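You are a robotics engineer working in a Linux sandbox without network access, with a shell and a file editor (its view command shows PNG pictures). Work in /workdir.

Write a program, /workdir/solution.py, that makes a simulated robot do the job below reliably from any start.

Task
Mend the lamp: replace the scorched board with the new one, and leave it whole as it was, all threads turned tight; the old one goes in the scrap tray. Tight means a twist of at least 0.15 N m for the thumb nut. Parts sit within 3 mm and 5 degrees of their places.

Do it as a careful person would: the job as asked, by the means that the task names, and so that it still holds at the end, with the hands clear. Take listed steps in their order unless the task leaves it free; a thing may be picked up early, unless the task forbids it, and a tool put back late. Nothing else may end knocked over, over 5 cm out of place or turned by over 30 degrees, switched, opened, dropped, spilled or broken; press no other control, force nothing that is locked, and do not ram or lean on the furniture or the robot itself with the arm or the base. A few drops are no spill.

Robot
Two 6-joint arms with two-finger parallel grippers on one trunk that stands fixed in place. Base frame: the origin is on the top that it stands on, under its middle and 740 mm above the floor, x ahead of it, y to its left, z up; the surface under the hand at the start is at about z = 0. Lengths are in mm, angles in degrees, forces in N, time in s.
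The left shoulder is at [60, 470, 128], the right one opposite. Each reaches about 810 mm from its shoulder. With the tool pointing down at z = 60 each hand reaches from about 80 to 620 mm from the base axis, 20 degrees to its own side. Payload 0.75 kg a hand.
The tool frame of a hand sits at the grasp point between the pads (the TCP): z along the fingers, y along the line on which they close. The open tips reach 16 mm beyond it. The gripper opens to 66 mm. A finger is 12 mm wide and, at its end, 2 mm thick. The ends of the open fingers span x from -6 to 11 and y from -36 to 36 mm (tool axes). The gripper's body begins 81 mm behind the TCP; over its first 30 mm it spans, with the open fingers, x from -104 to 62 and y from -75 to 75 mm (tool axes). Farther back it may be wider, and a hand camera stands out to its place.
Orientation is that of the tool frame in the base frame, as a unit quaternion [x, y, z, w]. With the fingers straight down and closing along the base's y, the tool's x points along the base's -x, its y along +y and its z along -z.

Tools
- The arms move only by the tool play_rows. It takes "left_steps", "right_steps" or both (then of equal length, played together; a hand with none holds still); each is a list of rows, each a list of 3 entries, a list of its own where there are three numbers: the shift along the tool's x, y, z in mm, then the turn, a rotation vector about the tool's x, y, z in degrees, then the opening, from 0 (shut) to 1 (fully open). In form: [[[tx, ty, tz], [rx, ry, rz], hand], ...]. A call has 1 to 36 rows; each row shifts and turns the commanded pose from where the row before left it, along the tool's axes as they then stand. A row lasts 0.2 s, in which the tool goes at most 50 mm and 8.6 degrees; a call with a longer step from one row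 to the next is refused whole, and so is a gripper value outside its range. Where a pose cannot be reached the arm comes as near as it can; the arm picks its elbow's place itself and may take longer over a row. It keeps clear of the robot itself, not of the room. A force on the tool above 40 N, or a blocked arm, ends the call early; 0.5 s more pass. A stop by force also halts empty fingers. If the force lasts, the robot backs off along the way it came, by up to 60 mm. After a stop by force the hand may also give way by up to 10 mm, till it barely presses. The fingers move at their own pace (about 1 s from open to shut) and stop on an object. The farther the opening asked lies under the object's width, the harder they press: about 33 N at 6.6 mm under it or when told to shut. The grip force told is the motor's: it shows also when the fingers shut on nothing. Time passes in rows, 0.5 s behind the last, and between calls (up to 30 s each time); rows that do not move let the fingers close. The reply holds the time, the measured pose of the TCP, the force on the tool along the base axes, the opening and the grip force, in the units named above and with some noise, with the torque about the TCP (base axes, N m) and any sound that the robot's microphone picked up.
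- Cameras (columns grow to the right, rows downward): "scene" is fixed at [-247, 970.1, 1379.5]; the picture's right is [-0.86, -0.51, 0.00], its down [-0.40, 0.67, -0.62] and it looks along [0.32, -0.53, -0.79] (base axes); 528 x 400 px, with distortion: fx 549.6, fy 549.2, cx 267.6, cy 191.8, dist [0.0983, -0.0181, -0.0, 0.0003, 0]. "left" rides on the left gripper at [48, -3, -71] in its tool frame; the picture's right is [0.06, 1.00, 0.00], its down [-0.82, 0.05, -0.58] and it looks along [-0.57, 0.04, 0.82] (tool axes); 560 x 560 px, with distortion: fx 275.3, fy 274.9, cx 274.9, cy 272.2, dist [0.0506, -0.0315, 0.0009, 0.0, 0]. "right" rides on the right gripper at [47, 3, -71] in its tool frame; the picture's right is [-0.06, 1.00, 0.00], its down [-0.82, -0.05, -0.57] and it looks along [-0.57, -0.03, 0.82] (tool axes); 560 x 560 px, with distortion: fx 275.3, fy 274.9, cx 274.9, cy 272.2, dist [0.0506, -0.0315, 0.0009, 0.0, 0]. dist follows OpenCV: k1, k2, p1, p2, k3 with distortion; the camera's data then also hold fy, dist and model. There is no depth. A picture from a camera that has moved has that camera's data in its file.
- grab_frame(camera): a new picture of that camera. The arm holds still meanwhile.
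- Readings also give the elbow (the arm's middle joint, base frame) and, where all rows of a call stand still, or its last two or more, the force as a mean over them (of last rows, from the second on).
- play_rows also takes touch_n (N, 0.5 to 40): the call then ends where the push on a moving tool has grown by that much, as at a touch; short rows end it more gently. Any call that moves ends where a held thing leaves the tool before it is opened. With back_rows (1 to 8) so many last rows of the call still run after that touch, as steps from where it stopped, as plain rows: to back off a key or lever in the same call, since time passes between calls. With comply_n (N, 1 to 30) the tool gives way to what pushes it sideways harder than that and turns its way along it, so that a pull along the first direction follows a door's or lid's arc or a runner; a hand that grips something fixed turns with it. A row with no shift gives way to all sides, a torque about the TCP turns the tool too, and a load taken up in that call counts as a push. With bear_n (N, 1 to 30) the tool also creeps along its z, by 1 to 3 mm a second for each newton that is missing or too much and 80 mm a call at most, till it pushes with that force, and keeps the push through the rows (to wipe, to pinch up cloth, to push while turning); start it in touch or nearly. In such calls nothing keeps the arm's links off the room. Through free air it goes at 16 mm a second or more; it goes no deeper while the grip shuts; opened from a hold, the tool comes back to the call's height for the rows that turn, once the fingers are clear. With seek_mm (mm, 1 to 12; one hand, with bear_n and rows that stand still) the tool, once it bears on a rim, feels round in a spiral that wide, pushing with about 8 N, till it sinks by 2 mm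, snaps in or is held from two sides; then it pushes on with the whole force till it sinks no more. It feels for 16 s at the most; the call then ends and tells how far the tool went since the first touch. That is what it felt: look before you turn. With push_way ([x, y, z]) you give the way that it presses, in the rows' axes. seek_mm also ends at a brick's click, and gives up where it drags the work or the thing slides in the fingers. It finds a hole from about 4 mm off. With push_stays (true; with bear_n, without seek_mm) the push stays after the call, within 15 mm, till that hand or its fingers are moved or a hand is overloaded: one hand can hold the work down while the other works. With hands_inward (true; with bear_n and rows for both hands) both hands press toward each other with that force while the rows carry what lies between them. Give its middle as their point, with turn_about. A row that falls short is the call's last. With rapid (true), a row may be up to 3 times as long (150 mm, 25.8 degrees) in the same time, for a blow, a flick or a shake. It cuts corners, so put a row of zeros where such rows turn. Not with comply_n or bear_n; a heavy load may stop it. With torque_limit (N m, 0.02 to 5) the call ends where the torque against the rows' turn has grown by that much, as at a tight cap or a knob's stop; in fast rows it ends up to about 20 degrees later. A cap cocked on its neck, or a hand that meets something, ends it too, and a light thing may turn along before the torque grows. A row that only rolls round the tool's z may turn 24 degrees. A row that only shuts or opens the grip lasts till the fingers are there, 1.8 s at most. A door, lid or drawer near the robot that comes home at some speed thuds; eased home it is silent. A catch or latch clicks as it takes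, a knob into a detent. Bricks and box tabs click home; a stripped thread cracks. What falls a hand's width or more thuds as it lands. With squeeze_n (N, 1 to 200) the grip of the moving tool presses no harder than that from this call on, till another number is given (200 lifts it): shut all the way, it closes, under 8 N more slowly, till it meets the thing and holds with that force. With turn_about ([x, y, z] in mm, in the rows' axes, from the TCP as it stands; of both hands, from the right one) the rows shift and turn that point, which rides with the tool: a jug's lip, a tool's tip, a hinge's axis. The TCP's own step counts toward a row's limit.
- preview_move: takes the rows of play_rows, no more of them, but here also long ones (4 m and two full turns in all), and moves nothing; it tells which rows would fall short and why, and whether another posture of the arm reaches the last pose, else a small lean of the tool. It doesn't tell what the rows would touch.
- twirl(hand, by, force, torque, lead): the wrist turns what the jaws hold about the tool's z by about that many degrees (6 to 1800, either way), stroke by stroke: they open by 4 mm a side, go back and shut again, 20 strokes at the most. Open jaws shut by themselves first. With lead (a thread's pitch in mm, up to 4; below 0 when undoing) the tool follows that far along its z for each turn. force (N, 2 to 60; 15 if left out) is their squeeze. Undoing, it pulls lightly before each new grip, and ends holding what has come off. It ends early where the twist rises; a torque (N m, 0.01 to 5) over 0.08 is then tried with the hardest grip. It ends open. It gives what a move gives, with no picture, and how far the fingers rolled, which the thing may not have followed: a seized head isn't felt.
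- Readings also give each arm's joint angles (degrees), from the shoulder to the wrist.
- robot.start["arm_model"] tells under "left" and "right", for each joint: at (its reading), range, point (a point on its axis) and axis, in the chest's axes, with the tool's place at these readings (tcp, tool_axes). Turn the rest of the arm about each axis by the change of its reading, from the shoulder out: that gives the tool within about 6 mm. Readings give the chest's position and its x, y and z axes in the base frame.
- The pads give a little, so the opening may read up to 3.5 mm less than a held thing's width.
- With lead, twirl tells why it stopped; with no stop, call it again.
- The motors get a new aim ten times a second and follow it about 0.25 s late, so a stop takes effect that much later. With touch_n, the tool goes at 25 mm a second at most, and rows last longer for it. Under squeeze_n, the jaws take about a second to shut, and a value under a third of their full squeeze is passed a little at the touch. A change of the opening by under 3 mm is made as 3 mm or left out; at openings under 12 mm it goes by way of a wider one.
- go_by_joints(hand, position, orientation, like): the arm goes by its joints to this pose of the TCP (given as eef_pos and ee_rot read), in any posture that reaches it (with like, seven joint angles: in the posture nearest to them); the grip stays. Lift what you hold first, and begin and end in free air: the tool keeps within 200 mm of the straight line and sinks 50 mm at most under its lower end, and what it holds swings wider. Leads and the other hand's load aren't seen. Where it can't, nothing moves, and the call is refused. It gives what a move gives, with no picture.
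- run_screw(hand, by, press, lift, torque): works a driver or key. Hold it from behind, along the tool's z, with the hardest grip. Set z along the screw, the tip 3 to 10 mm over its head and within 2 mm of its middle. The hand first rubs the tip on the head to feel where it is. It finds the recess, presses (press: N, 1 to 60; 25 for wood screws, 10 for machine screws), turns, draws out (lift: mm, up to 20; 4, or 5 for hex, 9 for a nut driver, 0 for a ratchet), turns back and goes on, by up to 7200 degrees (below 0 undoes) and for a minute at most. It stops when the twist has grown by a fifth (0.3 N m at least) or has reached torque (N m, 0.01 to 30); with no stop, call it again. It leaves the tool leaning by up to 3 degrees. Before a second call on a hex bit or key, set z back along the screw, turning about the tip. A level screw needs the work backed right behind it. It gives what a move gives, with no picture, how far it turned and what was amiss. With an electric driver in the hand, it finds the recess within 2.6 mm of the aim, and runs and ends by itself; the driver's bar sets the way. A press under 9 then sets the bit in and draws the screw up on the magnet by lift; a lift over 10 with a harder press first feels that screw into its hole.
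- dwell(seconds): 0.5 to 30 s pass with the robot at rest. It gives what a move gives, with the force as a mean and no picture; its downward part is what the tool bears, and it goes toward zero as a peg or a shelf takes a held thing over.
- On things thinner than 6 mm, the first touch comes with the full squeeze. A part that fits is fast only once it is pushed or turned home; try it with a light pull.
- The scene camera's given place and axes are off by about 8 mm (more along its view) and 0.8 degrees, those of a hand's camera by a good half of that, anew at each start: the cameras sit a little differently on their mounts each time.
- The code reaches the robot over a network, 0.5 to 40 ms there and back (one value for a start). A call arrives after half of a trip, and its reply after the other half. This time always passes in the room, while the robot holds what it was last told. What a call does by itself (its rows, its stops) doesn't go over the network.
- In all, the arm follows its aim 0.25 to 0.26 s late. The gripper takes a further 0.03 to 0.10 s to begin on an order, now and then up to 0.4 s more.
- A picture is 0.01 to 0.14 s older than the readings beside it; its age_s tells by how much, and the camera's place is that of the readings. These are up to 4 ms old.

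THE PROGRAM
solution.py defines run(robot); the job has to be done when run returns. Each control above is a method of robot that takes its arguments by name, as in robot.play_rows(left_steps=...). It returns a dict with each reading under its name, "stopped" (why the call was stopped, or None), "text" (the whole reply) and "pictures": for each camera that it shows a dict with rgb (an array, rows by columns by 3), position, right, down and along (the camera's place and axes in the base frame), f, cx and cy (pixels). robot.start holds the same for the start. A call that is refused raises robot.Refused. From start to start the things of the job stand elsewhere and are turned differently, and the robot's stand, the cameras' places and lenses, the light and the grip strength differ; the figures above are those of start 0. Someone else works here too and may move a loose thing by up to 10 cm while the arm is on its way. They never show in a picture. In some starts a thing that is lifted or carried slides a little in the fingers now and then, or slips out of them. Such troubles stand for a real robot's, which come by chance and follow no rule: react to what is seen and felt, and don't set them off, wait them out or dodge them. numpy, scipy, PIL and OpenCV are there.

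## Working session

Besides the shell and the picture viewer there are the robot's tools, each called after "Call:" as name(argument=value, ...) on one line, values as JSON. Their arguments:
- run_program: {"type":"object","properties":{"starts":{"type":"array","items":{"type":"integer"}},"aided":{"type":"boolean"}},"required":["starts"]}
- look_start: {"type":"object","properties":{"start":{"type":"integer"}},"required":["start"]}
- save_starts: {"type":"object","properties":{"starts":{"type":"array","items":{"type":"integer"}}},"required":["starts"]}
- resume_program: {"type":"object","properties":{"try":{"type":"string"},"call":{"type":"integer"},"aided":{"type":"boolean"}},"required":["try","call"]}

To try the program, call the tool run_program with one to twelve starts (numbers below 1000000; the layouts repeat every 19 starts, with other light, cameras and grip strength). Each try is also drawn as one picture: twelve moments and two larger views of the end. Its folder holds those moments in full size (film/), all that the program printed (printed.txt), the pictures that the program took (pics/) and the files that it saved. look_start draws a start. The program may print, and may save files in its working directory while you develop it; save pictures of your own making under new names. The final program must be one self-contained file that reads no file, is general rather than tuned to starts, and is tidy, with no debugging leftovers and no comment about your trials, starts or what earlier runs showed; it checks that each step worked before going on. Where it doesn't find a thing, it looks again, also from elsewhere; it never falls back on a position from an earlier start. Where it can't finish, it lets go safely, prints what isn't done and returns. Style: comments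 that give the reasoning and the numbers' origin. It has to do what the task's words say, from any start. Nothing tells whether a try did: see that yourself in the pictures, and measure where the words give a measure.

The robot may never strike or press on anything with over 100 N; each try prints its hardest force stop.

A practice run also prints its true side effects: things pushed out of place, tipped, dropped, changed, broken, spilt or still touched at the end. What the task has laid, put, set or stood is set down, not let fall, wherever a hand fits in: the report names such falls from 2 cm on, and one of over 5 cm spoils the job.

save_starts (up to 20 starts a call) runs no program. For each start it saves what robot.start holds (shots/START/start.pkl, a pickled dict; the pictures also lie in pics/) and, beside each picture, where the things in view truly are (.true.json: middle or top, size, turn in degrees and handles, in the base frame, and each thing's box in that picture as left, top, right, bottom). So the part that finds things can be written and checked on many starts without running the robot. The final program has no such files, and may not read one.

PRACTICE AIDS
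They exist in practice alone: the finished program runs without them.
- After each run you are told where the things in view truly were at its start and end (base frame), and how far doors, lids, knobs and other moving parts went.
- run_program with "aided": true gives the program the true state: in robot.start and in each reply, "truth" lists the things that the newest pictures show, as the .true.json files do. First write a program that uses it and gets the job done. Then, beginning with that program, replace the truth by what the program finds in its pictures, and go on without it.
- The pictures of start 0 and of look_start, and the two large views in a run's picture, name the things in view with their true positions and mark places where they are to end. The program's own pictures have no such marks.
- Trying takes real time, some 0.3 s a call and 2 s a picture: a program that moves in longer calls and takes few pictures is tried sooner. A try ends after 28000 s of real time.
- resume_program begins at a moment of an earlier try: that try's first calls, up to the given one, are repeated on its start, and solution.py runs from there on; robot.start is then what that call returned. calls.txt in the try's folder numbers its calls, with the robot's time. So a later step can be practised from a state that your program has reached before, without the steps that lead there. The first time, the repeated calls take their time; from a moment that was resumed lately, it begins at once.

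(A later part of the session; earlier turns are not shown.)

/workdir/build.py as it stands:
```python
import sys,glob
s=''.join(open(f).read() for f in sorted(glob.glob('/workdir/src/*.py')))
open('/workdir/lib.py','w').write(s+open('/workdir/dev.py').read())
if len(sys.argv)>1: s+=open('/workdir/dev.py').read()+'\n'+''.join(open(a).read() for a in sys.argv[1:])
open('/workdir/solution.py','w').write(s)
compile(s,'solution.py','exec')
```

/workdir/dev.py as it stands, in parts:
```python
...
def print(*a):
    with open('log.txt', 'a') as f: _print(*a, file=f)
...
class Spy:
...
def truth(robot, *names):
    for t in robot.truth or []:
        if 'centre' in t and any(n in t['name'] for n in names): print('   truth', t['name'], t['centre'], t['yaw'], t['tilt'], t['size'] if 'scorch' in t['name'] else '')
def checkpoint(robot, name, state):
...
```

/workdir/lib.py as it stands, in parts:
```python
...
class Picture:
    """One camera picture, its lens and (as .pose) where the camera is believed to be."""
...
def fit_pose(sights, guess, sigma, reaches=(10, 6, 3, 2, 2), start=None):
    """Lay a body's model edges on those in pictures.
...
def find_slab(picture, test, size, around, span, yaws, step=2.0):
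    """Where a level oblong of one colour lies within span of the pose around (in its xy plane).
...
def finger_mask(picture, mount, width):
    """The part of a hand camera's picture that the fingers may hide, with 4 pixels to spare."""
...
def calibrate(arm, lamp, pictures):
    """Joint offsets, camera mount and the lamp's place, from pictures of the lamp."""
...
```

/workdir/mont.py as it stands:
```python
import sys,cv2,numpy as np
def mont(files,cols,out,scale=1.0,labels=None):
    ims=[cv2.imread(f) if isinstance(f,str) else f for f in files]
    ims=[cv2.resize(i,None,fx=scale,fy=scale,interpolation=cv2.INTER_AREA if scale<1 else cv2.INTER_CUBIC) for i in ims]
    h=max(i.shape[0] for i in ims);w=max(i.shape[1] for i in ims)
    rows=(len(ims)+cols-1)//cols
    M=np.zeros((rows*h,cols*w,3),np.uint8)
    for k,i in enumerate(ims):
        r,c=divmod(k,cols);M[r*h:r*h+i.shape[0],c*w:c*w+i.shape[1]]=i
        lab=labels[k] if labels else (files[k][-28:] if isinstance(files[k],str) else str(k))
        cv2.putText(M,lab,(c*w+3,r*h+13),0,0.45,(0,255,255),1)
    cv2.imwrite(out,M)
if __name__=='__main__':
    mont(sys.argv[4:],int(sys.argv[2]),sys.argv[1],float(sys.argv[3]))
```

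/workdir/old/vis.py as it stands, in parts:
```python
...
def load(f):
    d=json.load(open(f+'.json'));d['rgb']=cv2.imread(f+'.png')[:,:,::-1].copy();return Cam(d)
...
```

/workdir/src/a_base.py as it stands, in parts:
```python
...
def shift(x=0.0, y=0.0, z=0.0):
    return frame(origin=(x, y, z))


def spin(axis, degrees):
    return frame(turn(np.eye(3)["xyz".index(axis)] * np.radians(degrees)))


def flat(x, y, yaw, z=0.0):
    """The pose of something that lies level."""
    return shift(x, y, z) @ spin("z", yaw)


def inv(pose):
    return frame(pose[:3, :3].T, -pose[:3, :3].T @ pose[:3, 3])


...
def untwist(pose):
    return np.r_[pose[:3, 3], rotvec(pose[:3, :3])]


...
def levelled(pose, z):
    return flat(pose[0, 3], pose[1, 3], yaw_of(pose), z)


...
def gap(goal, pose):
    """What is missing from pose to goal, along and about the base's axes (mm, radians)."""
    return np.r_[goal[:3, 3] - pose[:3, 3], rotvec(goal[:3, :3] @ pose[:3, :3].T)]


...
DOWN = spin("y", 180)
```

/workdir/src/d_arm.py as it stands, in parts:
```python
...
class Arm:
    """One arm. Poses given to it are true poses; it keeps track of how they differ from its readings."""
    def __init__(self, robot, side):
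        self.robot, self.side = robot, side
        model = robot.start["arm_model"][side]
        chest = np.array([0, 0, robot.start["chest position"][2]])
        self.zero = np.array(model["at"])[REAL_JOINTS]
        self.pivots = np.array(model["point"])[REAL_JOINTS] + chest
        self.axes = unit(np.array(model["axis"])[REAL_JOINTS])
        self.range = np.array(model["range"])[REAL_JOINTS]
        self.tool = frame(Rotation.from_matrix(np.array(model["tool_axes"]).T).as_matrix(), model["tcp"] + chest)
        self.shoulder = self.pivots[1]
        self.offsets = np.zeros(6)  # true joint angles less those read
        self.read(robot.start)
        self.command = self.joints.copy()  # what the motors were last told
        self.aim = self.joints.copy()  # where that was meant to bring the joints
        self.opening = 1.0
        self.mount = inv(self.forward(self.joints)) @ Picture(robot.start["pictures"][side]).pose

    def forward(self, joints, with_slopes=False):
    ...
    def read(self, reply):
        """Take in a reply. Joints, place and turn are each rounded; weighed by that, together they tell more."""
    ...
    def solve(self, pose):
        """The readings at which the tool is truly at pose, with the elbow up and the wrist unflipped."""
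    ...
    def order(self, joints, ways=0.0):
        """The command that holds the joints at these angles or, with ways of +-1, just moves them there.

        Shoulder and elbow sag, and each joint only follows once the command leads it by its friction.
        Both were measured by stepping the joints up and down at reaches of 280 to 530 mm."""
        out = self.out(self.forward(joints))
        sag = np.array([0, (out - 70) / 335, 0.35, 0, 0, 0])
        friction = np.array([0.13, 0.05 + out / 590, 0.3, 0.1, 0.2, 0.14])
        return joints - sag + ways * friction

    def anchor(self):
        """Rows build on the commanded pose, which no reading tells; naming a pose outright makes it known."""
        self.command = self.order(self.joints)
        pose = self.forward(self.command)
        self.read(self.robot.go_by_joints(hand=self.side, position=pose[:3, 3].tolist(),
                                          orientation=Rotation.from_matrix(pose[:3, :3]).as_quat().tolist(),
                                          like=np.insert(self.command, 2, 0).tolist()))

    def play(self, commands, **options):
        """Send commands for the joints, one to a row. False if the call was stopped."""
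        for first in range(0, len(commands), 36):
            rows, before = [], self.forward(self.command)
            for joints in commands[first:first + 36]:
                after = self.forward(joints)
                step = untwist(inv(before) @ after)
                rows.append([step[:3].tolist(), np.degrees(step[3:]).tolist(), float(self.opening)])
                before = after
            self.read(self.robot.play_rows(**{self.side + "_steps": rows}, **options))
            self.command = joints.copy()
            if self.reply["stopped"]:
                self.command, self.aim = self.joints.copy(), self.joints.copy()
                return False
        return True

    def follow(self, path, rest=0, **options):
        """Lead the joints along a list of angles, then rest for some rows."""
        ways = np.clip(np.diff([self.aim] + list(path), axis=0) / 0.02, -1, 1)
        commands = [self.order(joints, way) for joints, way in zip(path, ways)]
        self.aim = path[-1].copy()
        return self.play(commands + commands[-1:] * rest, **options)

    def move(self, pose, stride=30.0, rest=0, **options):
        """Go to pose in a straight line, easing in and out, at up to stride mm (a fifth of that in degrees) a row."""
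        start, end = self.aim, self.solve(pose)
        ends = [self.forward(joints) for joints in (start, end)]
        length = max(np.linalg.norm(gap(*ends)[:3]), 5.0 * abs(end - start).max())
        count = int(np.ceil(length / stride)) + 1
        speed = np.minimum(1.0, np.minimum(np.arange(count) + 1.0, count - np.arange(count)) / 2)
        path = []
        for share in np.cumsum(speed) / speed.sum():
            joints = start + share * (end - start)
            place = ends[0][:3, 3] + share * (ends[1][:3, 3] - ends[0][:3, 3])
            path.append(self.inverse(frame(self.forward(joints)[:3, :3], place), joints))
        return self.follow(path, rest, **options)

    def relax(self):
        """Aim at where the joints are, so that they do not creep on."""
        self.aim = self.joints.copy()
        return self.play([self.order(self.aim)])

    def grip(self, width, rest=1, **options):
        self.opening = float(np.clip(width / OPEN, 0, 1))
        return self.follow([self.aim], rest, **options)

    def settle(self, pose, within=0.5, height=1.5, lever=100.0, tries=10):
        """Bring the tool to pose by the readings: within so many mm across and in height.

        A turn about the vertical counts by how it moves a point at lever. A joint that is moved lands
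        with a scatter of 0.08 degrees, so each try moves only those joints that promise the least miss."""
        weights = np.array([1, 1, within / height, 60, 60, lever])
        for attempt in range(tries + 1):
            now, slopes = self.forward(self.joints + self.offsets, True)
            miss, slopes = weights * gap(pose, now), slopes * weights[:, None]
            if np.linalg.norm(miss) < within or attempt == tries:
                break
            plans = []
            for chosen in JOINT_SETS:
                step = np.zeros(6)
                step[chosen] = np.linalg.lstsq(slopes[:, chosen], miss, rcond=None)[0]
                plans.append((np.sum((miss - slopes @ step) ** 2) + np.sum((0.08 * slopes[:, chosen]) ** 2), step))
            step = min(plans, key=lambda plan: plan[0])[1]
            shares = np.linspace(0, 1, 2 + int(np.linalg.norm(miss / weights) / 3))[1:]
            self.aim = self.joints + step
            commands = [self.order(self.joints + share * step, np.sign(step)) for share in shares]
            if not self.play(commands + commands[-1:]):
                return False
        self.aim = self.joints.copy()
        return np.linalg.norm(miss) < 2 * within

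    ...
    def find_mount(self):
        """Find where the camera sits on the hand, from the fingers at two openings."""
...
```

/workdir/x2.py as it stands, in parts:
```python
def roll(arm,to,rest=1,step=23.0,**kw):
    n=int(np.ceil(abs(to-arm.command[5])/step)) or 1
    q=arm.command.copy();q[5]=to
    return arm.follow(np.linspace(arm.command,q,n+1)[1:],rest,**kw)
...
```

```bash
cd /workdir && cat runs/010_start5/log.txt runs/010_start18/log.txt
```

```text
430 [-0.16 -0.64  0.21] | True 1 [-0.09 -0.33  0.42 -0.04  0.   -0.14] | dn [-0.79  0.24 -0.21] [-0.59  0.16 -0.42] [-0.69  0.42 -1.39] up [0.83 0.71 0.32] creep [ 0.17  0.06 -0.07]
541 [ 0.19  0.13 -0.33] | True 0 [ 0.19  0.13 -0.33  0.01 -0.02  0.03] | dn [-0.73 -0.06  0.12] [-0.18  0.03  0.07] [ 0.09 -0.16 -0.  ] up [ 0.8  -0.07 -0.61] creep [0.3  0.   0.11]
511 [-0.33 -0.33 -0.58] | True 4 [ 0.23 -0.09 -0.44  0.2  -0.06  0.06] | dn [-0.38 -0.63  0.52] [-0.   -0.52  0.33] [-0.47 -0.81 -0.36] up [ 0.63 -0.32 -0.33] creep [ 0.16  0.04 -0.27]
307 [-0.86 -0.93 -0.07] | True 3 [-0.3  -0.28 -0.11  0.19  0.04  0.1 ] | dn [ 0.07 -0.27 -0.29] [-0.9  -0.33 -0.21] [-1.09 -0.64 -0.79] up [1.06 0.03 1.04] creep [0.15 0.03 0.04]
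384 [-0.3  -0.26 -0.35] | True 2 [ 0.1  -0.13 -0.24 -0.03 -0.13  0.04] | dn [-0.62  0.06 -0.09] [-0.82 -0.08 -0.53] [-0.46 -0.32 -0.01] up [1.51 0.15 1.42] creep [-0.17 -0.08 -0.42]
415 [-0.7   0.27 -0.76] | True 1 [-0.35  0.27  0.32 -0.09  0.04 -0.05] | dn [-1.23  0.27 -0.86] [-0.9   0.27 -1.32] [-1.14  0.42 -1.68] up [ 0.81  0.35 -0.18] creep [-0.33 -0.1  -0.18]
351 [-0.86 -1.28 -0.67] | True 10 [-0.47 -0.53 -0.54  0.11 -0.15 -0.18] | dn [-1.89 -0.44 -0.33] [-1.98 -0.44 -0.68] [-1.06 -0.5  -0.64] up [ 0.75 -0.23 -0.54] creep [-0.17 -0.24 -0.51]
371 [-0.71 -1.04 -1.13] | False 10 [ 0.4  -1.62  0.38 -0.05 -0.42  0.04] | dn [-0.49 -1.5  -0.82] [-1.21 -1.45 -1.57] [-1.22 -1.52 -2.09] up [-0.04 -1.3  -0.73] creep [-0.73 -0.11 -0.51]
545 [-0.23 -1.4  -2.38] | False 10 [-0.48 -0.62 -4.77  0.31  0.04 -0.15] | dn [-0.47 -1.7  -3.02] [-0.43 -1.84 -1.62] [-1.51 -2.1  -2.79] up [-0.54 -2.06 -2.61] creep [-0.23 -0.16 -0.8 ]
370 [-0.84 -1.   -2.34] | True 10 [-0.05 -0.4  -0.1   0.13  0.12  0.  ] | dn [-0.79 -1.   -1.81] [-2.01 -0.93 -1.93] [-2.42 -1.02 -2.09] up [-0.27 -1.39 -0.99] creep [-0.39 -0.07 -0.81]
431 [-3.03 -0.76 -2.3 ] | False 10 [ 0.79 -0.55 -0.81  0.08 -0.53 -0.03] | dn [-2.21 -0.64 -2.3 ] [-1.46 -0.62 -1.81] [-1.04 -0.9  -1.35] up [-0.28 -1.43 -1.94] creep [-0.83 -0.61 -0.48]
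430 [-0.23 -1.04 -0.32] | True 3 [ 0.25 -0.29 -0.5   0.07 -0.08 -0.14] | dn [-0.04  0.2   0.16] [0.14 0.13 0.14] [-0.44 -0.03 -0.5 ] up [1.7  0.94 0.8 ] creep [0.54 0.19 0.2 ]
541 [-0.09  1.04  0.38] | True 10 [-0.02 -0.09  0.61 -0.31  0.34 -0.07] | dn [-0.58 -0.72  0.39] [ 0.89 -0.7   2.59] [ 0.07 -0.53  1.61] up [0.9  0.43 0.81] creep [0.26 0.1  0.1 ]
511 [-0.36  0.25  0.79] | True 10 [ 0.12  0.19 -0.25 -0.49 -0.04 -0.24] | dn [-0.36  0.1   1.71] [-0.92  0.    0.5 ] [-0.07  0.2   1.39] up [1.63 1.11 0.73] creep [ 0.35  0.01 -0.08]
307 [ 0.42 -0.17  0.6 ] | True 1 [ 0.02  0.24 -0.98  0.    0.27 -0.01] | dn [0.08 0.59 0.1 ] [-0.77  0.48  0.86] [-1.61  0.12  0.58] up [0.68 0.81 1.16] creep [0.28 0.13 0.04]
384 [-0.81 -0.38  0.45] | True 1 [-0.08  0.3  -0.09 -0.05 -0.26  0.07] | dn [-1.31 -0.56 -0.21] [-0.87 -0.4   0.17] [-0.5  -0.13  0.59] up [0.42 0.07 0.61] creep [-0.48  0.01 -0.52]
415 [-1.07  0.25 -0.15] | True 5 [-0.04 -0.16 -0.55 -0.08 -0.31 -0.1 ] | dn [-0.82 -0.09  0.07] [-1.42  0.02  0.3 ] [-0.66  0.1   0.25] up [ 0.16  0.18 -0.52] creep [-0.01  0.   -0.17]
351 [-1.54  0.67 -0.37] | True 10 [ 0.5  -0.28 -1.08 -0.49 -0.33 -0.08] | dn [-0.26  0.18  0.49] [-1.69  0.12 -1.08] [-1.2   0.12 -0.87] up [ 0.    0.79 -0.06] creep [-0.08  0.08 -0.09]
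371 [-1.31  0.3  -0.39] | True 10 [-0.54  0.3  -0.66 -0.12 -0.22  0.  ] | dn [-1.23  0.1  -0.36] [-1.04  0.   -0.84] [-0.7   0.02 -0.08] up [0.49 0.36 1.09] creep [-0.31 -0.08 -0.27]
545 [-0.52 -0.36 -0.89] | True 10 [-0.37  0.68  0.   -0.13  0.06  0.05] | dn [-0.77  0.01 -0.07] [-1.05 -0.19 -1.32] [-0.44  0.14 -0.2 ] up [ 0.07  0.22 -2.02] creep [-0.37  0.11 -0.93]
370 [-1.8   0.51 -0.19] | True 10 [ 0.54 -0.11 -0.82  0.06 -0.53 -0.11] | dn [-1.86  0.86  1.07] [-2.01  0.77 -1.02] [-1.39  0.77 -0.45] up [-0.67  0.94 -0.4 ] creep [-0.27  0.1  -0.37]
431 [-1.13  0.84 -0.07] | False 10 [-1.08  0.16 -1.37 -0.14 -0.11 -0.15] | dn [-1.25  0.26  0.36] [-1.9   0.36 -0.91] [-1.3   0.34 -1.28] up [-0.25  0.54  0.79] creep [-0.25  0.17 -0.74]
```

```bash
cd /workdir && python3 - <<'EOF'
s=open('src/d_arm.py').read()
s=s.replace('''        for first in range(0, len(commands), 36):
            rows, before = [], self.forward(self.command)
            for joints in commands[first:first + 36]:
                after = self.forward(joints)
                step = untwist(inv(before) @ after)
                rows.append([step[:3].tolist(), np.degrees(step[3:]).tolist(), float(self.opening)])
                before = after
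            self.read(self.robot.play_rows(**{self.side + "_steps": rows}, **options))
            self.command = joints.copy()
            if self.reply["stopped"]:
                self.command, self.aim = self.joints.copy(), self.joints.copy()
                return False
        return True
''','''        rows, waiting = [], list(commands)
        while waiting:
            step = untwist(inv(self.forward(self.command)) @ self.forward(waiting[0]))
            slide, swing = step[:3], np.degrees(step[3:])
            only_rolls = np.array_equal(waiting[0][:5], self.command[:5])
            if np.linalg.norm(slide) > 48 or np.linalg.norm(swing) > (23.5 if only_rolls else 8.4):
                waiting.insert(0, (self.command + waiting[0]) / 2)
                continue
            rows.append([slide.tolist(), swing.tolist(), float(self.opening)])
            self.command = waiting.pop(0)
        for first in range(0, len(rows), 36):
            self.read(self.robot.play_rows(**{self.side + "_steps": rows[first:first + 36]}, **options))
            if self.reply["stopped"]:
                self.command, self.aim = self.joints.copy(), self.joints.copy()
                return False
        return True
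''')
s=s.replace("length = max(np.linalg.norm(gap(*ends)[:3]), 5.0 * abs(end - start).max())","length = max(np.linalg.norm(gap(*ends)[:3]), 4.0 * abs(end - start).max(), 4.0 * np.degrees(np.linalg.norm(gap(*ends)[3:])))")
s=s.replace("(a fifth of that","(a quarter of that")
s=s.replace("        return joints - sag + ways * friction","        return joints - sag + self.trim + ways * friction")
s=s.replace("        self.read(robot.start)\n","        self.trim = np.zeros(6)  # what the commands have lately lacked\n        self.read(robot.start)\n")
s=s.replace("        self.command = self.order(self.joints)\n        pose","        self.trim, self.aim = np.zeros(6), self.joints.copy()\n        self.command = self.order(self.joints)\n        pose")
s=s.replace("""            if not self.play(commands + commands[-1:]):
                return False
""","""            if not self.play(commands + commands[-1:]):
                return False
            self.trim += 0.5 * np.clip(self.aim - self.joints, -0.4, 0.4)
""")
open('src/d_arm.py','w').write(s)
EOF
cat > x4.py <<'EOF'
def run(robot):
    robot=Spy(robot)
    L,R=Arm(robot,'left'),Arm(robot,'right')
    L.anchor();R.anchor()
    R.move(flat(300,-400,20,220)@DOWN)
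    L.move(flat(400,470,0,200)@DOWN)
    rng=np.random.default_rng(1);log=[]
    for i in range(12):
        r,d,yaw=rng.uniform(300,555),rng.uniform(-5,20),rng.uniform(-90,90)
        g=flat(60+r*np.cos(np.radians(d)),470+r*np.sin(np.radians(d)),yaw,90)@DOWN
        L.move(shift(z=25)@g);L.anchor();L.move(g,10,1);e0=gap(g,L.pose)*D;log.append((r,'in',L.aim-L.joints))
        n=robot.n;ok=L.settle(g);n=robot.n-n;e1=gap(g,L.pose)*D;tr=L.trim.copy()
        es=[]
        for z in (5,10,15):
            L.move(shift(z=-z)@g,2.5,1);es.append((gap(shift(z=-z)@g,L.pose)*D)[:3]);log.append((r,'dn%d'%z,L.aim-L.joints+L.trim))
        for z in (-8,0):
            L.move(shift(z=z)@g,3,1);eu=(gap(shift(z=z)@g,L.pose)*D)[:3];log.append((r,'up%d'%z,L.aim-L.joints+L.trim))
        print(int(r),e0[:3],'|',ok,n,e1,tr,'| dn',*es,'up',eu)
    pickle.dump(log,open('log.pkl','wb'))
EOF
python3 build.py x4.py
```

```text
(no output)
```

Call:
run_program(starts=[5,18], aided=true)

```text
start 5: the program ran to its end; ended at 206 s after 158 calls; force stops 0; side effects: none; picture: runs/011_start5/film.png
truly, at the start (base frame, mm): lamp case middle [372.0, 190.0, 33.0], turned -97.0 degrees; new board middle [78.0, 339.0, 6.0], turned -169.0 degrees; lamp reflector middle [372.0, 190.0, 41.0], turned -97.0 degrees; lamp lens middle [372.0, 190.0, 57.0], turned -97.0 degrees; thumb nut middle [384.0, 292.0, 63.0], turned -97.0 degrees; thumb nut middle [360.0, 87.0, 63.0], turned -97.0 degrees; scrap tray top [182.0, 116.0, 4.0], turned 99.0 degrees; scrap tray middle [182.0, 116.0, 14.0], turned 99.0 degrees
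truly, at the end (base frame, mm): lamp case middle [372.0, 190.0, 33.0], turned -97.0 degrees; new board middle [78.0, 339.0, 6.0], turned -169.0 degrees; lamp reflector middle [372.0, 190.0, 41.0], turned -97.0 degrees; lamp lens middle [372.0, 190.0, 57.0], turned -97.0 degrees; thumb nut middle [384.0, 292.0, 63.0], turned -97.0 degrees; thumb nut middle [360.0, 87.0, 63.0], turned -97.0 degrees; scrap tray top [182.0, 116.0, 4.0], turned 99.0 degrees

start 18: the program ran to its end; ended at 188 s after 139 calls; force stops 0; side effects: none; picture: runs/011_start18/film.png
truly, at the start (base frame, mm): lamp case middle [276.0, 182.0, 33.0], turned -93.0 degrees; new board middle [400.0, 254.0, 6.0], turned -71.0 degrees; lamp reflector middle [276.0, 182.0, 41.0], turned -93.0 degrees; lamp lens middle [276.0, 182.0, 57.0], turned -93.0 degrees; thumb nut middle [281.0, 285.0, 63.0], turned -93.0 degrees; thumb nut middle [272.0, 79.0, 63.0], turned -93.0 degrees; scrap tray top [288.0, -112.0, 4.0], turned -108.0 degrees; scrap tray middle [288.0, -112.0, 14.0], turned -108.0 degrees
truly, at the end (base frame, mm): lamp case middle [276.0, 182.0, 33.0], turned -93.0 degrees; new board middle [400.0, 254.0, 6.0], turned -71.0 degrees; lamp reflector middle [276.0, 182.0, 41.0], turned -93.0 degrees; lamp lens middle [276.0, 182.0, 57.0], turned -93.0 degrees; thumb nut middle [281.0, 285.0, 63.0], turned -93.0 degrees; thumb nut middle [272.0, 79.0, 63.0], turned -93.0 degrees; scrap tray top [288.0, -112.0, 4.0], turned -108.0 degrees; scrap tray middle [288.0, -112.0, 14.0], turned -108.0 degrees
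```

```bash
cd /workdir && cat runs/011_start5/log.txt runs/011_start18/log.txt; python3 - <<'EOF'
import pickle,numpy as np
np.set_printoptions(precision=2,suppress=True)
L=sum([pickle.load(open('runs/011_start%d/log.pkl'%s,'rb')) for s in (5,18)],[])
for t in ('in','dn5','dn10','dn15','up-8','up0'):
    E=np.array([l[2] for l in L if l[1]==t]);print(t,E.mean(0),E.std(0))
EOF
```

```text
430 [-0.63  0.13 -0.32] | True 3 [ 0.1   0.21 -0.35 -0.06 -0.21 -0.02] [-0.01  0.01 -0.01 -0.04 -0.06 -0.02] | dn [ 0.07 -0.45 -1.43] [-0.33 -0.62 -0.68] [-0.98 -0.65  0.17] up [ 1.05 -0.2   0.46]
541 [ 0.34 -0.06 -1.8 ] | True 6 [ 0.02 -0.11  0.61 -0.13  0.17 -0.  ] [ 0.02  0.08 -0.37  0.02  0.16  0.01] | dn [-0.25 -0.02 -0.88] [-1.16  0.14 -1.95] [-1.02  0.23 -1.63] up [ 0.09 -0.1  -1.51]
511 [ 0.55  0.8  -1.51] | True 6 [-0.17  0.42 -0.2   0.08  0.07 -0.04] [-0.    0.2  -0.4   0.03  0.02 -0.04] | dn [-1.05  0.09 -0.31] [-1.81  0.   -0.07] [-2.15 -0.1  -1.58] up [-0.72 -0.08 -0.14]
307 [-0.62 -0.45 -0.75] | False 10 [ 0.98  0.33 -0.07  0.15 -0.3  -0.17] [-0.01 -0.    0.01  0.09 -0.22 -0.14] | dn [-1.4  -0.15 -1.18] [-0.75 -0.11 -1.27] [-1.61 -0.22 -0.91] up [0.6  0.46 0.51]
384 [-0.63 -0.49 -0.7 ] | True 2 [ 0.08 -0.12 -0.56  0.2  -0.03  0.06] [ 0.02  0.01 -0.02 -0.03 -0.17  0.17] | dn [-1.11 -0.83 -0.5 ] [-0.63 -0.7  -0.54] [-1.45 -0.75 -1.69] up [ 0.36 -0.06  0.36]
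415 [ 0.03  0.45 -0.71] | True 6 [-0.19 -0.   -0.29 -0.14 -0.03 -0.02] [-0.02 -0.02  0.04  0.01 -0.2   0.02] | dn [-1.18 -0.26 -0.25] [-0.66 -0.08 -0.39] [-1.22 -0.08 -0.44] up [ 0.22 -0.09  1.41]
351 [-0.34  0.67  0.31] | True 1 [-0.01  0.31  0.52 -0.04 -0.01 -0.03] [-0.    0.01 -0.03 -0.04  0.05  0.02] | dn [0.43 0.39 0.59] [-0.55  0.47 -0.87] [-0.41  0.28 -0.61] up [1.28 0.1  0.61]
371 [-0.48  0.11 -0.07] | True 3 [-0.34  0.1  -0.42 -0.03  0.04  0.05] [ 0.01  0.01  0.02 -0.02 -0.05  0.05] | dn [-0.61 -0.06 -0.24] [-0.39  0.03  0.2 ] [-1.46  0.09 -0.58] up [1.05 0.52 0.92]
545 [-0.89  0.16 -1.07] | True 5 [-0.34 -0.3  -0.54 -0.03  0.07 -0.01] [ 0.01  0.03 -0.1   0.02  0.18 -0.11] | dn [ 0.13 -0.08 -1.23] [-0.27 -0.29 -1.39] [-0.06 -0.14 -1.32] up [ 1.89  0.17 -0.46]
370 [-0.2  -0.07 -0.56] | True 0 [-0.2  -0.07 -0.56  0.    0.03 -0.2 ] [0. 0. 0. 0. 0. 0.] | dn [-0.75  0.16 -0.65] [-0.72  0.01 -0.15] [-0.84  0.08  0.15] up [1.52 0.17 0.08]
431 [ 0.68  0.08 -0.47] | True 7 [-0.23  0.18  0.38  0.07  0.15 -0.05] [ 0.    0.15 -0.4  -0.01  0.09  0.  ] | dn [-2.    0.18 -2.33] [-3.17  0.18 -1.51] [-2.8   0.27 -1.18] up [-0.86  0.1  -1.16]
498 [-0.4  -0.33 -0.5 ] | True 9 [ 0.33 -0.26 -0.49  0.06  0.07 -0.07] [ 0.01  0.04  0.    0.02 -0.22 -0.02] | dn [-0.36 -0.17  1.8 ] [-0.77 -0.37 -1.06] [-1.47 -0.42 -0.61] up [0.25 0.13 0.07]
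430 [ 0.02 -0.63 -1.46] | True 3 [-0.09  0.19  0.37  0.01 -0.12 -0.07] [-0.05  0.07 -0.01  0.22  0.01 -0.21] | dn [-0.26  0.22  0.42] [-0.32  0.32 -0.23] [-0.22  0.28  0.01] up [1.2  0.98 1.83]
541 [ 0.67 -0.14  1.32] | True 1 [-0.21 -0.05 -0.58  0.1  -0.01 -0.1 ] [-0.    0.    0.08 -0.01 -0.07 -0.05] | dn [ 0.07 -0.84  0.48] [ 0.68 -0.75  1.23] [-0.45 -0.66  0.  ] up [ 0.99 -0.48 -0.3 ]
511 [-0.04 -0.03  0.03] | True 0 [-0.04 -0.03  0.03 -0.13  0.32  0.11] [0. 0. 0. 0. 0. 0.] | dn [-0.49 -0.02 -0.09] [-0.66 -0.03 -0.58] [-0.08 -0.02 -0.16] up [ 1.43  0.26 -0.47]
307 [-0.45 -0.48  0.07] | True 4 [ 0.08  0.23 -0.82 -0.01  0.05 -0.05] [-0.06  0.14 -0.02  0.08 -0.01 -0.09] | dn [-0.69 -0.17 -0.37] [-0.44 -0.14  0.47] [-0.35 -0.07  0.05] up [ 0.88 -0.18  1.92]
384 [-1.58 -0.46 -1.23] | True 3 [-0.04  0.01 -0.18  0.18 -0.22 -0.05] [ 0.02  0.    0.22 -0.05 -0.05  0.01] | dn [0.78 0.26 0.56] [ 0.91  0.47 -0.05] [ 1.16 -0.12  1.04] up [2.27 0.75 0.57]
415 [-0.65  1.27 -0.93] | True 10 [-0.28 -0.07 -0.33 -0.5   0.24  0.09] [-0.    0.19 -0.04 -0.09  0.11 -0.13] | dn [0.44 0.2  0.71] [-0.38  0.38  0.66] [0.21 0.03 0.68] up [1.64 0.43 1.44]
351 [ 0.03  0.1  -0.37] | True 0 [ 0.03  0.1  -0.37 -0.03  0.2   0.  ] [0. 0. 0. 0. 0. 0.] | dn [0.19 0.11 0.43] [ 0.45 -0.15  0.69] [-0.94 -0.15 -0.13] up [ 0.93 -0.06  0.34]
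371 [-0.87 -0.02 -0.98] | True 2 [-0.03  0.04 -0.6  -0.03 -0.26 -0.09] [ 0.   -0.06 -0.01 -0.   -0.07 -0.03] | dn [-0.76 -0.11 -0.64] [-0.03 -0.11 -0.21] [-1.03 -0.07 -0.84] up [0.77 0.31 0.69]
545 [-0.    0.05 -0.68] | True 0 [-0.    0.05 -0.68 -0.05  0.24  0.07] [0. 0. 0. 0. 0. 0.] | dn [-0.17 -0.12 -0.75] [-0.76 -0.13 -0.48] [-0.06  0.24 -0.12] up [ 0.63 -0.22 -0.98]
370 [-0.    0.52 -0.85] | True 3 [-0.32 -0.14 -0.02 -0.14  0.04  0.04] [ 0.01 -0.01 -0.01  0.05 -0.01  0.08] | dn [-0.57  0.37 -0.54] [-0.44 -0.05 -1.36] [-0.55 -0.12 -0.89] up [1.62 0.14 0.38]
431 [-0.59  0.31 -0.82] | True 10 [-0.36  0.21 -0.22  0.16 -0.09  0.07] [ 0.01  0.02 -0.04  0.07  0.21  0.08] | dn [0.21 0.09 0.2 ] [ 0.17  0.09 -0.66] [ 0.65  0.09 -0.57] up [1.78 0.37 0.54]
498 [ 0.18  0.7  -1.01] | True 3 [ 0.2   0.37  0.43 -0.03 -0.15  0.02] [-0.01 -0.02 -0.01 -0.07 -0.07 -0.05] | dn [-0.6  -0.57  0.23] [-0.96 -0.97 -1.69] [-0.34 -0.76 -1.63] up [ 0.89 -0.29 -0.98]
in [-0.01  0.04  0.05 -0.01 -0.02  0.01] [0.06 0.14 0.24 0.09 0.21 0.15]
dn5 [-0.02  0.04 -0.    0.05  0.03 -0.05] [0.05 0.12 0.2  0.08 0.18 0.15]
dn10 [-0.01  0.04  0.05  0.05 -0.   -0.05] [0.06 0.11 0.19 0.09 0.23 0.15]
dn15 [-0.01  0.02  0.07  0.04  0.01 -0.05] [0.05 0.13 0.21 0.08 0.22 0.14]
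up-8 [-0.01  0.16 -0.27  0.02  0.06 -0.04] [0.04 0.13 0.22 0.08 0.23 0.14]
up0 [-0.01  0.16 -0.29  0.02  0.07 -0.04] [0.05 0.14 0.19 0.08 0.21 0.15]
```

```bash
cd /workdir && python3 - <<'EOF'
s=open('src/d_arm.py').read()
s=s.replace("sag = np.array([0, (out - 70) / 335, 0.35, 0, 0, 0])","sag = np.array([0, (out - 95) / 335, 0.45, 0, 0, 0])")
s=s.replace("friction = np.array([0.13, 0.05 + out / 590, 0.3, 0.1, 0.2, 0.14])","friction = np.array([0.13, out / 590, 0.43, 0.1, 0.2, 0.14])")
s=s.replace('''    def relax(self):''','''    def roll(self, to, rest=0, step=23.0, **options):
        """Turn the last joint alone to a reading."""
        path = np.tile(self.aim, (max(1, int(np.ceil(abs(to - self.aim[5]) / step))), 1))
        path[:, 5] = np.linspace(self.aim[5], to, len(path) + 1)[1:]
        commands = np.tile(self.order(self.aim), (len(path), 1))
        commands[:, 5] = path[:, 5]
        self.aim = path[-1]
        return self.play(list(commands) + [commands[-1]] * rest, **options)

    def relax(self):''')
open('src/d_arm.py','w').write(s)
EOF
cat > x3.py <<'EOF'
def seelamp(L,lamp,edges=lamp_edges):
    p=L.look()
    f=fit_pose([(p,p.pose,edges)],lamp,(5,5,1,.3,.3,2))
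    print('  lamp',round(f.share,2),f.count,untwist(inv(lamp)@f.pose)*D)
    return levelled(f.pose,0) if f.share>.6 else lamp
def rel(L,dz,stride=8,rest=1,**kw):
    return L.move(shift(z=dz)@L.aimed,stride,rest,**kw)
def park(L,place,z,w):
    L.move(place@shift(z=z+80)@DOWN)
    L.move(place@shift(z=z+8)@DOWN,stride=15)
    L.move(place@shift(z=z-2)@DOWN,stride=3,rest=1);print('   down',L.pose[:3,3])
    L.grip(w);L.look();rel(L,70,15);L.look()
def unscrew(L,lamp,x):
    L.grip(66)
    nut=lamp@shift(x,0,55)
    L.move(nut@flat(0,0,65,70)@DOWN);L.anchor()
    goal=nut@flat(0,0,65,45)@DOWN
    L.move(goal,10,1)
    lamp=seelamp(L,lamp,whole_lamp_edges);nut=lamp@shift(x,0,55)
    L.grip(34)
    goal=nut@flat(0,0,65,19)@DOWN
    L.move(goal,stride=8,rest=1);L.settle(goal,.8,1.5,20,4)
    for i in range(8):
        L.roll(-160);L.grip(0);L.roll(160)
        print(i,L.width,gap(goal,L.pose)[:3])
        if i<7:
            L.opening=32/66
            g=lamp@shift(x,0,55+.89*(i+1)+19)@DOWN
            q=L.solve(g);q[5]=L.aim[5];L.follow([q],1)
    rel(L,12,4);print('lift',gap(goal,L.pose)[:3]);lamp=seelamp(L,lamp);truth(L.robot,'nut','case')
    rel(L,30)
    return lamp
def run(robot):
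    robot=Spy(robot)
    L,R=Arm(robot,'left'),Arm(robot,'right');L.anchor();R.anchor()
    t=[x for x in robot.start['truth'] if x['name']=='lamp case'][0]
    lamp=flat(*t['centre'][:2],t['yaw'])
    R.move(flat(250,-370,20,220)@DOWN)
    L.move(flat(250,330,-30,250)@DOWN@spin('y',25))
    L.find_mount()
    pics=[]
    for x,y,z,yaw in((-20,30,220,90),(-50,0,180,0),(30,20,170,100),(-90,-10,150,-15),(-60,20,160,60)):
        L.move(lamp@flat(x,y,yaw,z)@DOWN,rest=1)
        p=L.look()
        g,sc=find_slab(p,is_red,(230,52),lamp@shift(z=58),60,np.arange(-12,13,2))
        f=fit_pose([(p,p.pose,whole_lamp_edges)],g@shift(z=-58),(10,10,10,4,4,4),(16,10,6,3,2,2))
        if f.share>.75:pics.append((p,f))
    L.offsets,L.mount,lamp=calibrate(L,lamp,pics)
    checkpoint(robot,'cal',(L,R,lamp))
    lamp=unscrew(L,lamp,-103);park(L,lamp@flat(-100,-90,60),19,34)
    lamp=unscrew(L,lamp,103);park(L,lamp@flat(-50,-90,60),19,34)
    L.grip(66)
    goal=lamp@flat(0,0,0,120)@DOWN
    L.move(goal,rest=1);L.anchor();lamp=seelamp(L,lamp)
    checkpoint(robot,'nutsoff',(L,R,lamp))
    goal=lamp@flat(0,0,0,69)@DOWN
    L.move(goal,stride=10);L.settle(goal,.8,1.0);L.look()
    L.grip(0);print('lens',L.width);L.look()
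    for i in range(3):
        rel(L,7,3);L.look();truth(robot,'lens','case','refl')
    rel(L,30);L.look()
    park(L,flat(400,400,-90),19,66)
    for x,y,z,yaw in((-20,30,220,90),(-50,0,180,0),(30,0,130,0),(90,0,110,90)):
        L.move(lamp@flat(x,y,yaw,z)@DOWN,rest=1);L.look()
    truth(robot,'lens','case','refl','board')
    goal=lamp@flat(0,0,0,100)@DOWN;L.move(goal)
    goal=lamp@flat(0,0,0,52)@DOWN
    L.move(goal,stride=10);L.settle(goal,.8,1.0);L.look()
    checkpoint(robot,'atrefl',(L,R,lamp))
    L.grip(0);print('refl',L.width);L.look()
    for i in range(4):
        rel(L,10,3);L.look();truth(robot,'lens','case','refl')
    rel(L,30);L.look()
    park(L,flat(305,440,-90),20,66)
    for x,y,z,yaw in((-20,30,220,90),(-50,0,180,0),(30,0,130,0),(90,0,110,90),(50,0,80,90),(0,0,80,0)):
        L.move(lamp@flat(x,y,yaw,z)@DOWN,rest=1);L.look()
    truth(robot,'lens','case','refl','board')
    checkpoint(robot,'open',(L,R,lamp))
    print(robot.truth)
EOF
python3 - <<'EOF'
s=open('/workdir/dev.py').read()
s+='''
if __name__ != 'lib':
    _look = Arm.look
    def look(self):
        p = _look(self)
        with open('looks.pkl', 'ab') as f: pickle.dump((self.robot.n, self.side, p.pose, p.hand, p.width, p.joints, self.robot.truth), f)
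        return p
    Arm.look = look
def looks(run):
    import json, glob
    out = []
    with open(run + '/looks.pkl', 'rb') as f:
        while True:
            try: out.append(pickle.load(f))
            except EOFError: break
    files = sorted(glob.glob(run + '/pics/*.png'), key=lambda n: int(os.path.basename(n).split('_')[0]))
    files = [n for n in files if not n.endswith('scene.png')][-len(out):]
    res = []
    for n, (k, side, pose, hand, width, joints, tr) in zip(files, out):
        d = json.load(open(n[:-3] + 'json')); d['rgb'] = cv2.imread(n)[:, :, ::-1].copy()
        p = Picture(d); p.pose, p.hand, p.width, p.joints, p.truth, p.n, p.file = pose, hand, width, joints, tr, k, n
        p.hidden = finger_mask(p, inv(hand) @ pose, width); res.append(p)
    return res
'''
open('/workdir/dev.py','w').write(s)
EOF
python3 build.py x3.py
```

```text
(no output)
```

Call:
run_program(starts=[0], aided=true)

```text
start 0: the program ran to its end; ended at 300 s after 181 calls; force stops 0; side effects: none; picture: runs/012_start0/film.png
truly, at the start (base frame, mm): lamp case middle [359.0, 108.0, 33.0], turned -120.0 degrees; new board middle [205.0, 326.0, 6.0], turned 113.0 degrees; lamp reflector middle [359.0, 108.0, 41.0], turned -120.0 degrees; lamp lens middle [359.0, 108.0, 57.0], turned -120.0 degrees; thumb nut middle [411.0, 197.0, 63.0], turned -120.0 degrees; thumb nut middle [306.0, 19.0, 63.0], turned -120.0 degrees; scrap tray top [315.0, -210.0, 4.0], turned -109.0 degrees; scrap tray middle [315.0, -210.0, 14.0], turned -109.0 degrees; leaflet middle [613.0, 164.0, 133.0], turned -91.0 degrees
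truly, at the end (base frame, mm): lamp case middle [359.0, 108.0, 33.0], turned -120.0 degrees; new board middle [205.0, 326.0, 6.0], turned 113.0 degrees; lamp reflector middle [307.0, 443.0, 9.0], turned -89.0 degrees; lamp lens middle [401.0, 404.0, 8.0], turned -90.0 degrees; thumb nut middle [333.0, 238.0, 8.0], turned 55.0 degrees; thumb nut middle [306.0, 197.0, 8.0], turned 99.0 degrees; scorched board middle [359.0, 108.0, 38.0], turned -120.0 degrees; scrap tray top [315.0, -210.0, 4.0], turned -109.0 degrees; leaflet middle [613.0, 164.0, 133.0], turned -91.0 degrees; scrap tray middle [315.0, -210.0, 14.0], turned -109.0 degrees
```

```bash
cd /workdir; cut -c1-200 runs/012_start0/log.txt; ls runs/012_start0/pics/*.png | xargs -n1 basename | tr '\n' ' '
```

```text
cal left [ 0.   -0.07  0.    1.33  0.04  1.29 -0.    0.01  0.01  0.13  0.03  0.06  4.82 -0.96 -0.62] 7.3
CHECKPOINT cal call 18 t 27.9
  lamp 1.0 94 [ 0.13  0.86 -0.86 -0.13  0.01  0.05]
0 19.1 [-0.1   0.01 -0.45]
1 19.1 [-0.28  0.15 -1.78]
2 19.1 [-0.84  0.93 -4.56]
3 19.1 [-0.54  0.5  -5.69]
4 19.1 [-0.72  0.92 -7.36]
5 19.1 [-1.57  1.63 -9.28]
6 19.1 [ -1.12  -0.02 -10.1 ]
7 19.1 [ -1.19   0.59 -11.44]
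lift [ -0.44   0.23 -18.47]
  lamp 0.87 39 [-0.52 -0.66  0.38  0.11  0.06 -0.  ]
   truth lamp case [359.0, 108.0, 33.0] -120.0 0 
   truth thumb nut [410.0, 198.0, 76.0] -122.0 0 
   truth thumb nut [307.0, 19.0, 63.0] -120.0 0 
   down [330.41 236.27  23.69]
  lamp 1.0 84 [ 0.16 -0.55 -0.61 -0.25  0.07  0.12]
0 20.1 [-0.03 -0.76  0.44]
1 19.1 [-0.02  0.33 -3.11]
2 19.1 [-0.3  -0.16 -4.92]
3 19.1 [-0.29  0.09 -6.3 ]
4 19.1 [-0.29  0.77 -8.58]
5 19.1 [-0.04 -0.32 -8.63]
6 19.1 [ -0.06   0.16 -10.16]
7 19.1 [  0.19   0.23 -11.02]
lift [  0.2    0.04 -18.93]
  lamp 0.93 57 [-0.55  0.12  0.05 -0.   -0.13 -0.15]
   truth lamp case [359.0, 108.0, 33.0] -120.0 0 
   truth thumb nut [333.0, 238.0, 8.0] 55.0 0 
   truth thumb nut [306.0, 19.0, 78.0] -100.0 0 
   down [303.51 194.44  22.99]
  lamp 1.0 101 [ 0.52  0.2  -0.03 -0.02 -0.04 -0.05]
CHECKPOINT nutsoff call 119 t 225.6
lens 51.2
   truth lamp case [359.0, 108.0, 33.0] -120.0 0 
   truth lamp reflector [359.0, 108.0, 41.0] -120.0 0 
   truth lamp lens [359.0, 108.0, 64.0] -120.0 0 
   truth lamp case [359.0, 108.0, 33.0] -120.0 0 
   truth lamp reflector [359.0, 108.0, 41.0] -120.0 0 
   truth lamp lens [358.0, 108.0, 70.0] -120.0 0 
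   truth lamp case [359.0, 108.0, 33.0] -120.0 0 
   truth lamp reflector [359.0, 108.0, 41.0] -120.0 0 
   truth lamp lens [358.0, 109.0, 77.0] -120.0 0 
   down [400.32 400.77  18.59]
   truth lamp case [359.0, 108.0, 33.0] -120.0 0 
   truth new board [205.0, 326.0, 6.0] 113.0 0 
   truth lamp reflector [359.0, 108.0, 41.0] -120.0 0 
   truth lamp lens [401.0, 404.0, 8.0] -90.0 0 
   truth scorched board [359.0, 108.0, 38.0] -120.0 0 [140.0, 30.0, 12.0]
CHECKPOINT atrefl call 150 t 263.3
refl 51.2
   truth lamp case [359.0, 108.0, 33.0] -120.0 0 
   truth lamp reflector [358.0, 108.0, 50.0] -120.0 0 
   truth lamp lens [401.0, 404.0, 8.0] -90.0 0 
   truth lamp case [359.0, 108.0, 33.0] -120.0 0 
   truth lamp reflector [358.0, 108.0, 61.0] -120.0 0 
   truth lamp lens [401.0, 404.0, 8.0] -90.0 0 
   truth lamp case [359.0, 108.0, 33.0] -120.0 0 
   truth lamp reflector [358.0, 108.0, 71.0] -121.0 0 
   truth lamp lens [401.0, 404.0, 8.0] -90.0 0 
   truth lamp case [359.0, 108.0, 33.0] -120.0 0 
   truth lamp reflector [358.0, 108.0, 81.0] -120.0 0 
   truth lamp lens [401.0, 404.0, 8.0] -90.0 0 
   down [306.93 440.7   22.68]
   truth lamp case [359.0, 108.0, 33.0] -120.0 0 
   truth new board [205.0, 326.0, 6.0] 113.0 0 
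   truth lamp reflector [307.0, 443.0, 9.0] -89.0 0 
   truth lamp lens [401.0, 404.0, 8.0] -90.0 0 
   truth scorched board [359.0, 108.0, 38.0] -120.0 0 [140.0, 30.0, 12.0]
CHECKPOINT open call 181 t 300.4
[{'name': 'lamp case', 'centre': [359.0, 108.0, 33.0], 'size': [250.0, 80.0, 65.0], 'yaw': -120.0, 'tilt': 0, 'foot_top_z': [0.0, 65.0]}, {'name': 'new board', 'centre': [205.0, 326.0, 6.0], 'size': [
000_left.png 000_right.png 000_scene.png 007_left.png 009_left.png 012_left.png 014_left.png 017_left.png 019_left.png 022_left.png 027_left.png 075_left.png 082_left.png 085_left.png 090_left.png 134_left.png 141_left.png 144_left.png 148_left.png 150_left.png 152_left.png 154_left.png 156_left.png 159_left.png 161_left.png 166_left.png 168_left.png 171_left.png 173_left.png 175_left.png 177_left.png 182_left.png 184_left.png 186_left.png 188_left.png 190_left.png 192_left.png 194_left.png 200_left.png 202_left.png 204_left.png 206_left.png 209_left.png 211_left.png 213_left.png 215_left.png 
```

```bash
cd /workdir && python3 mont.py v/a.png 3 0.9 runs/012_start0/pics/{152,159,173,175,186,194}_left.png; python3 mont.py v/b.png 3 0.9 runs/012_start0/pics/{190,204,209,211,213,215}_left.png
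```

```text
(no output)
```

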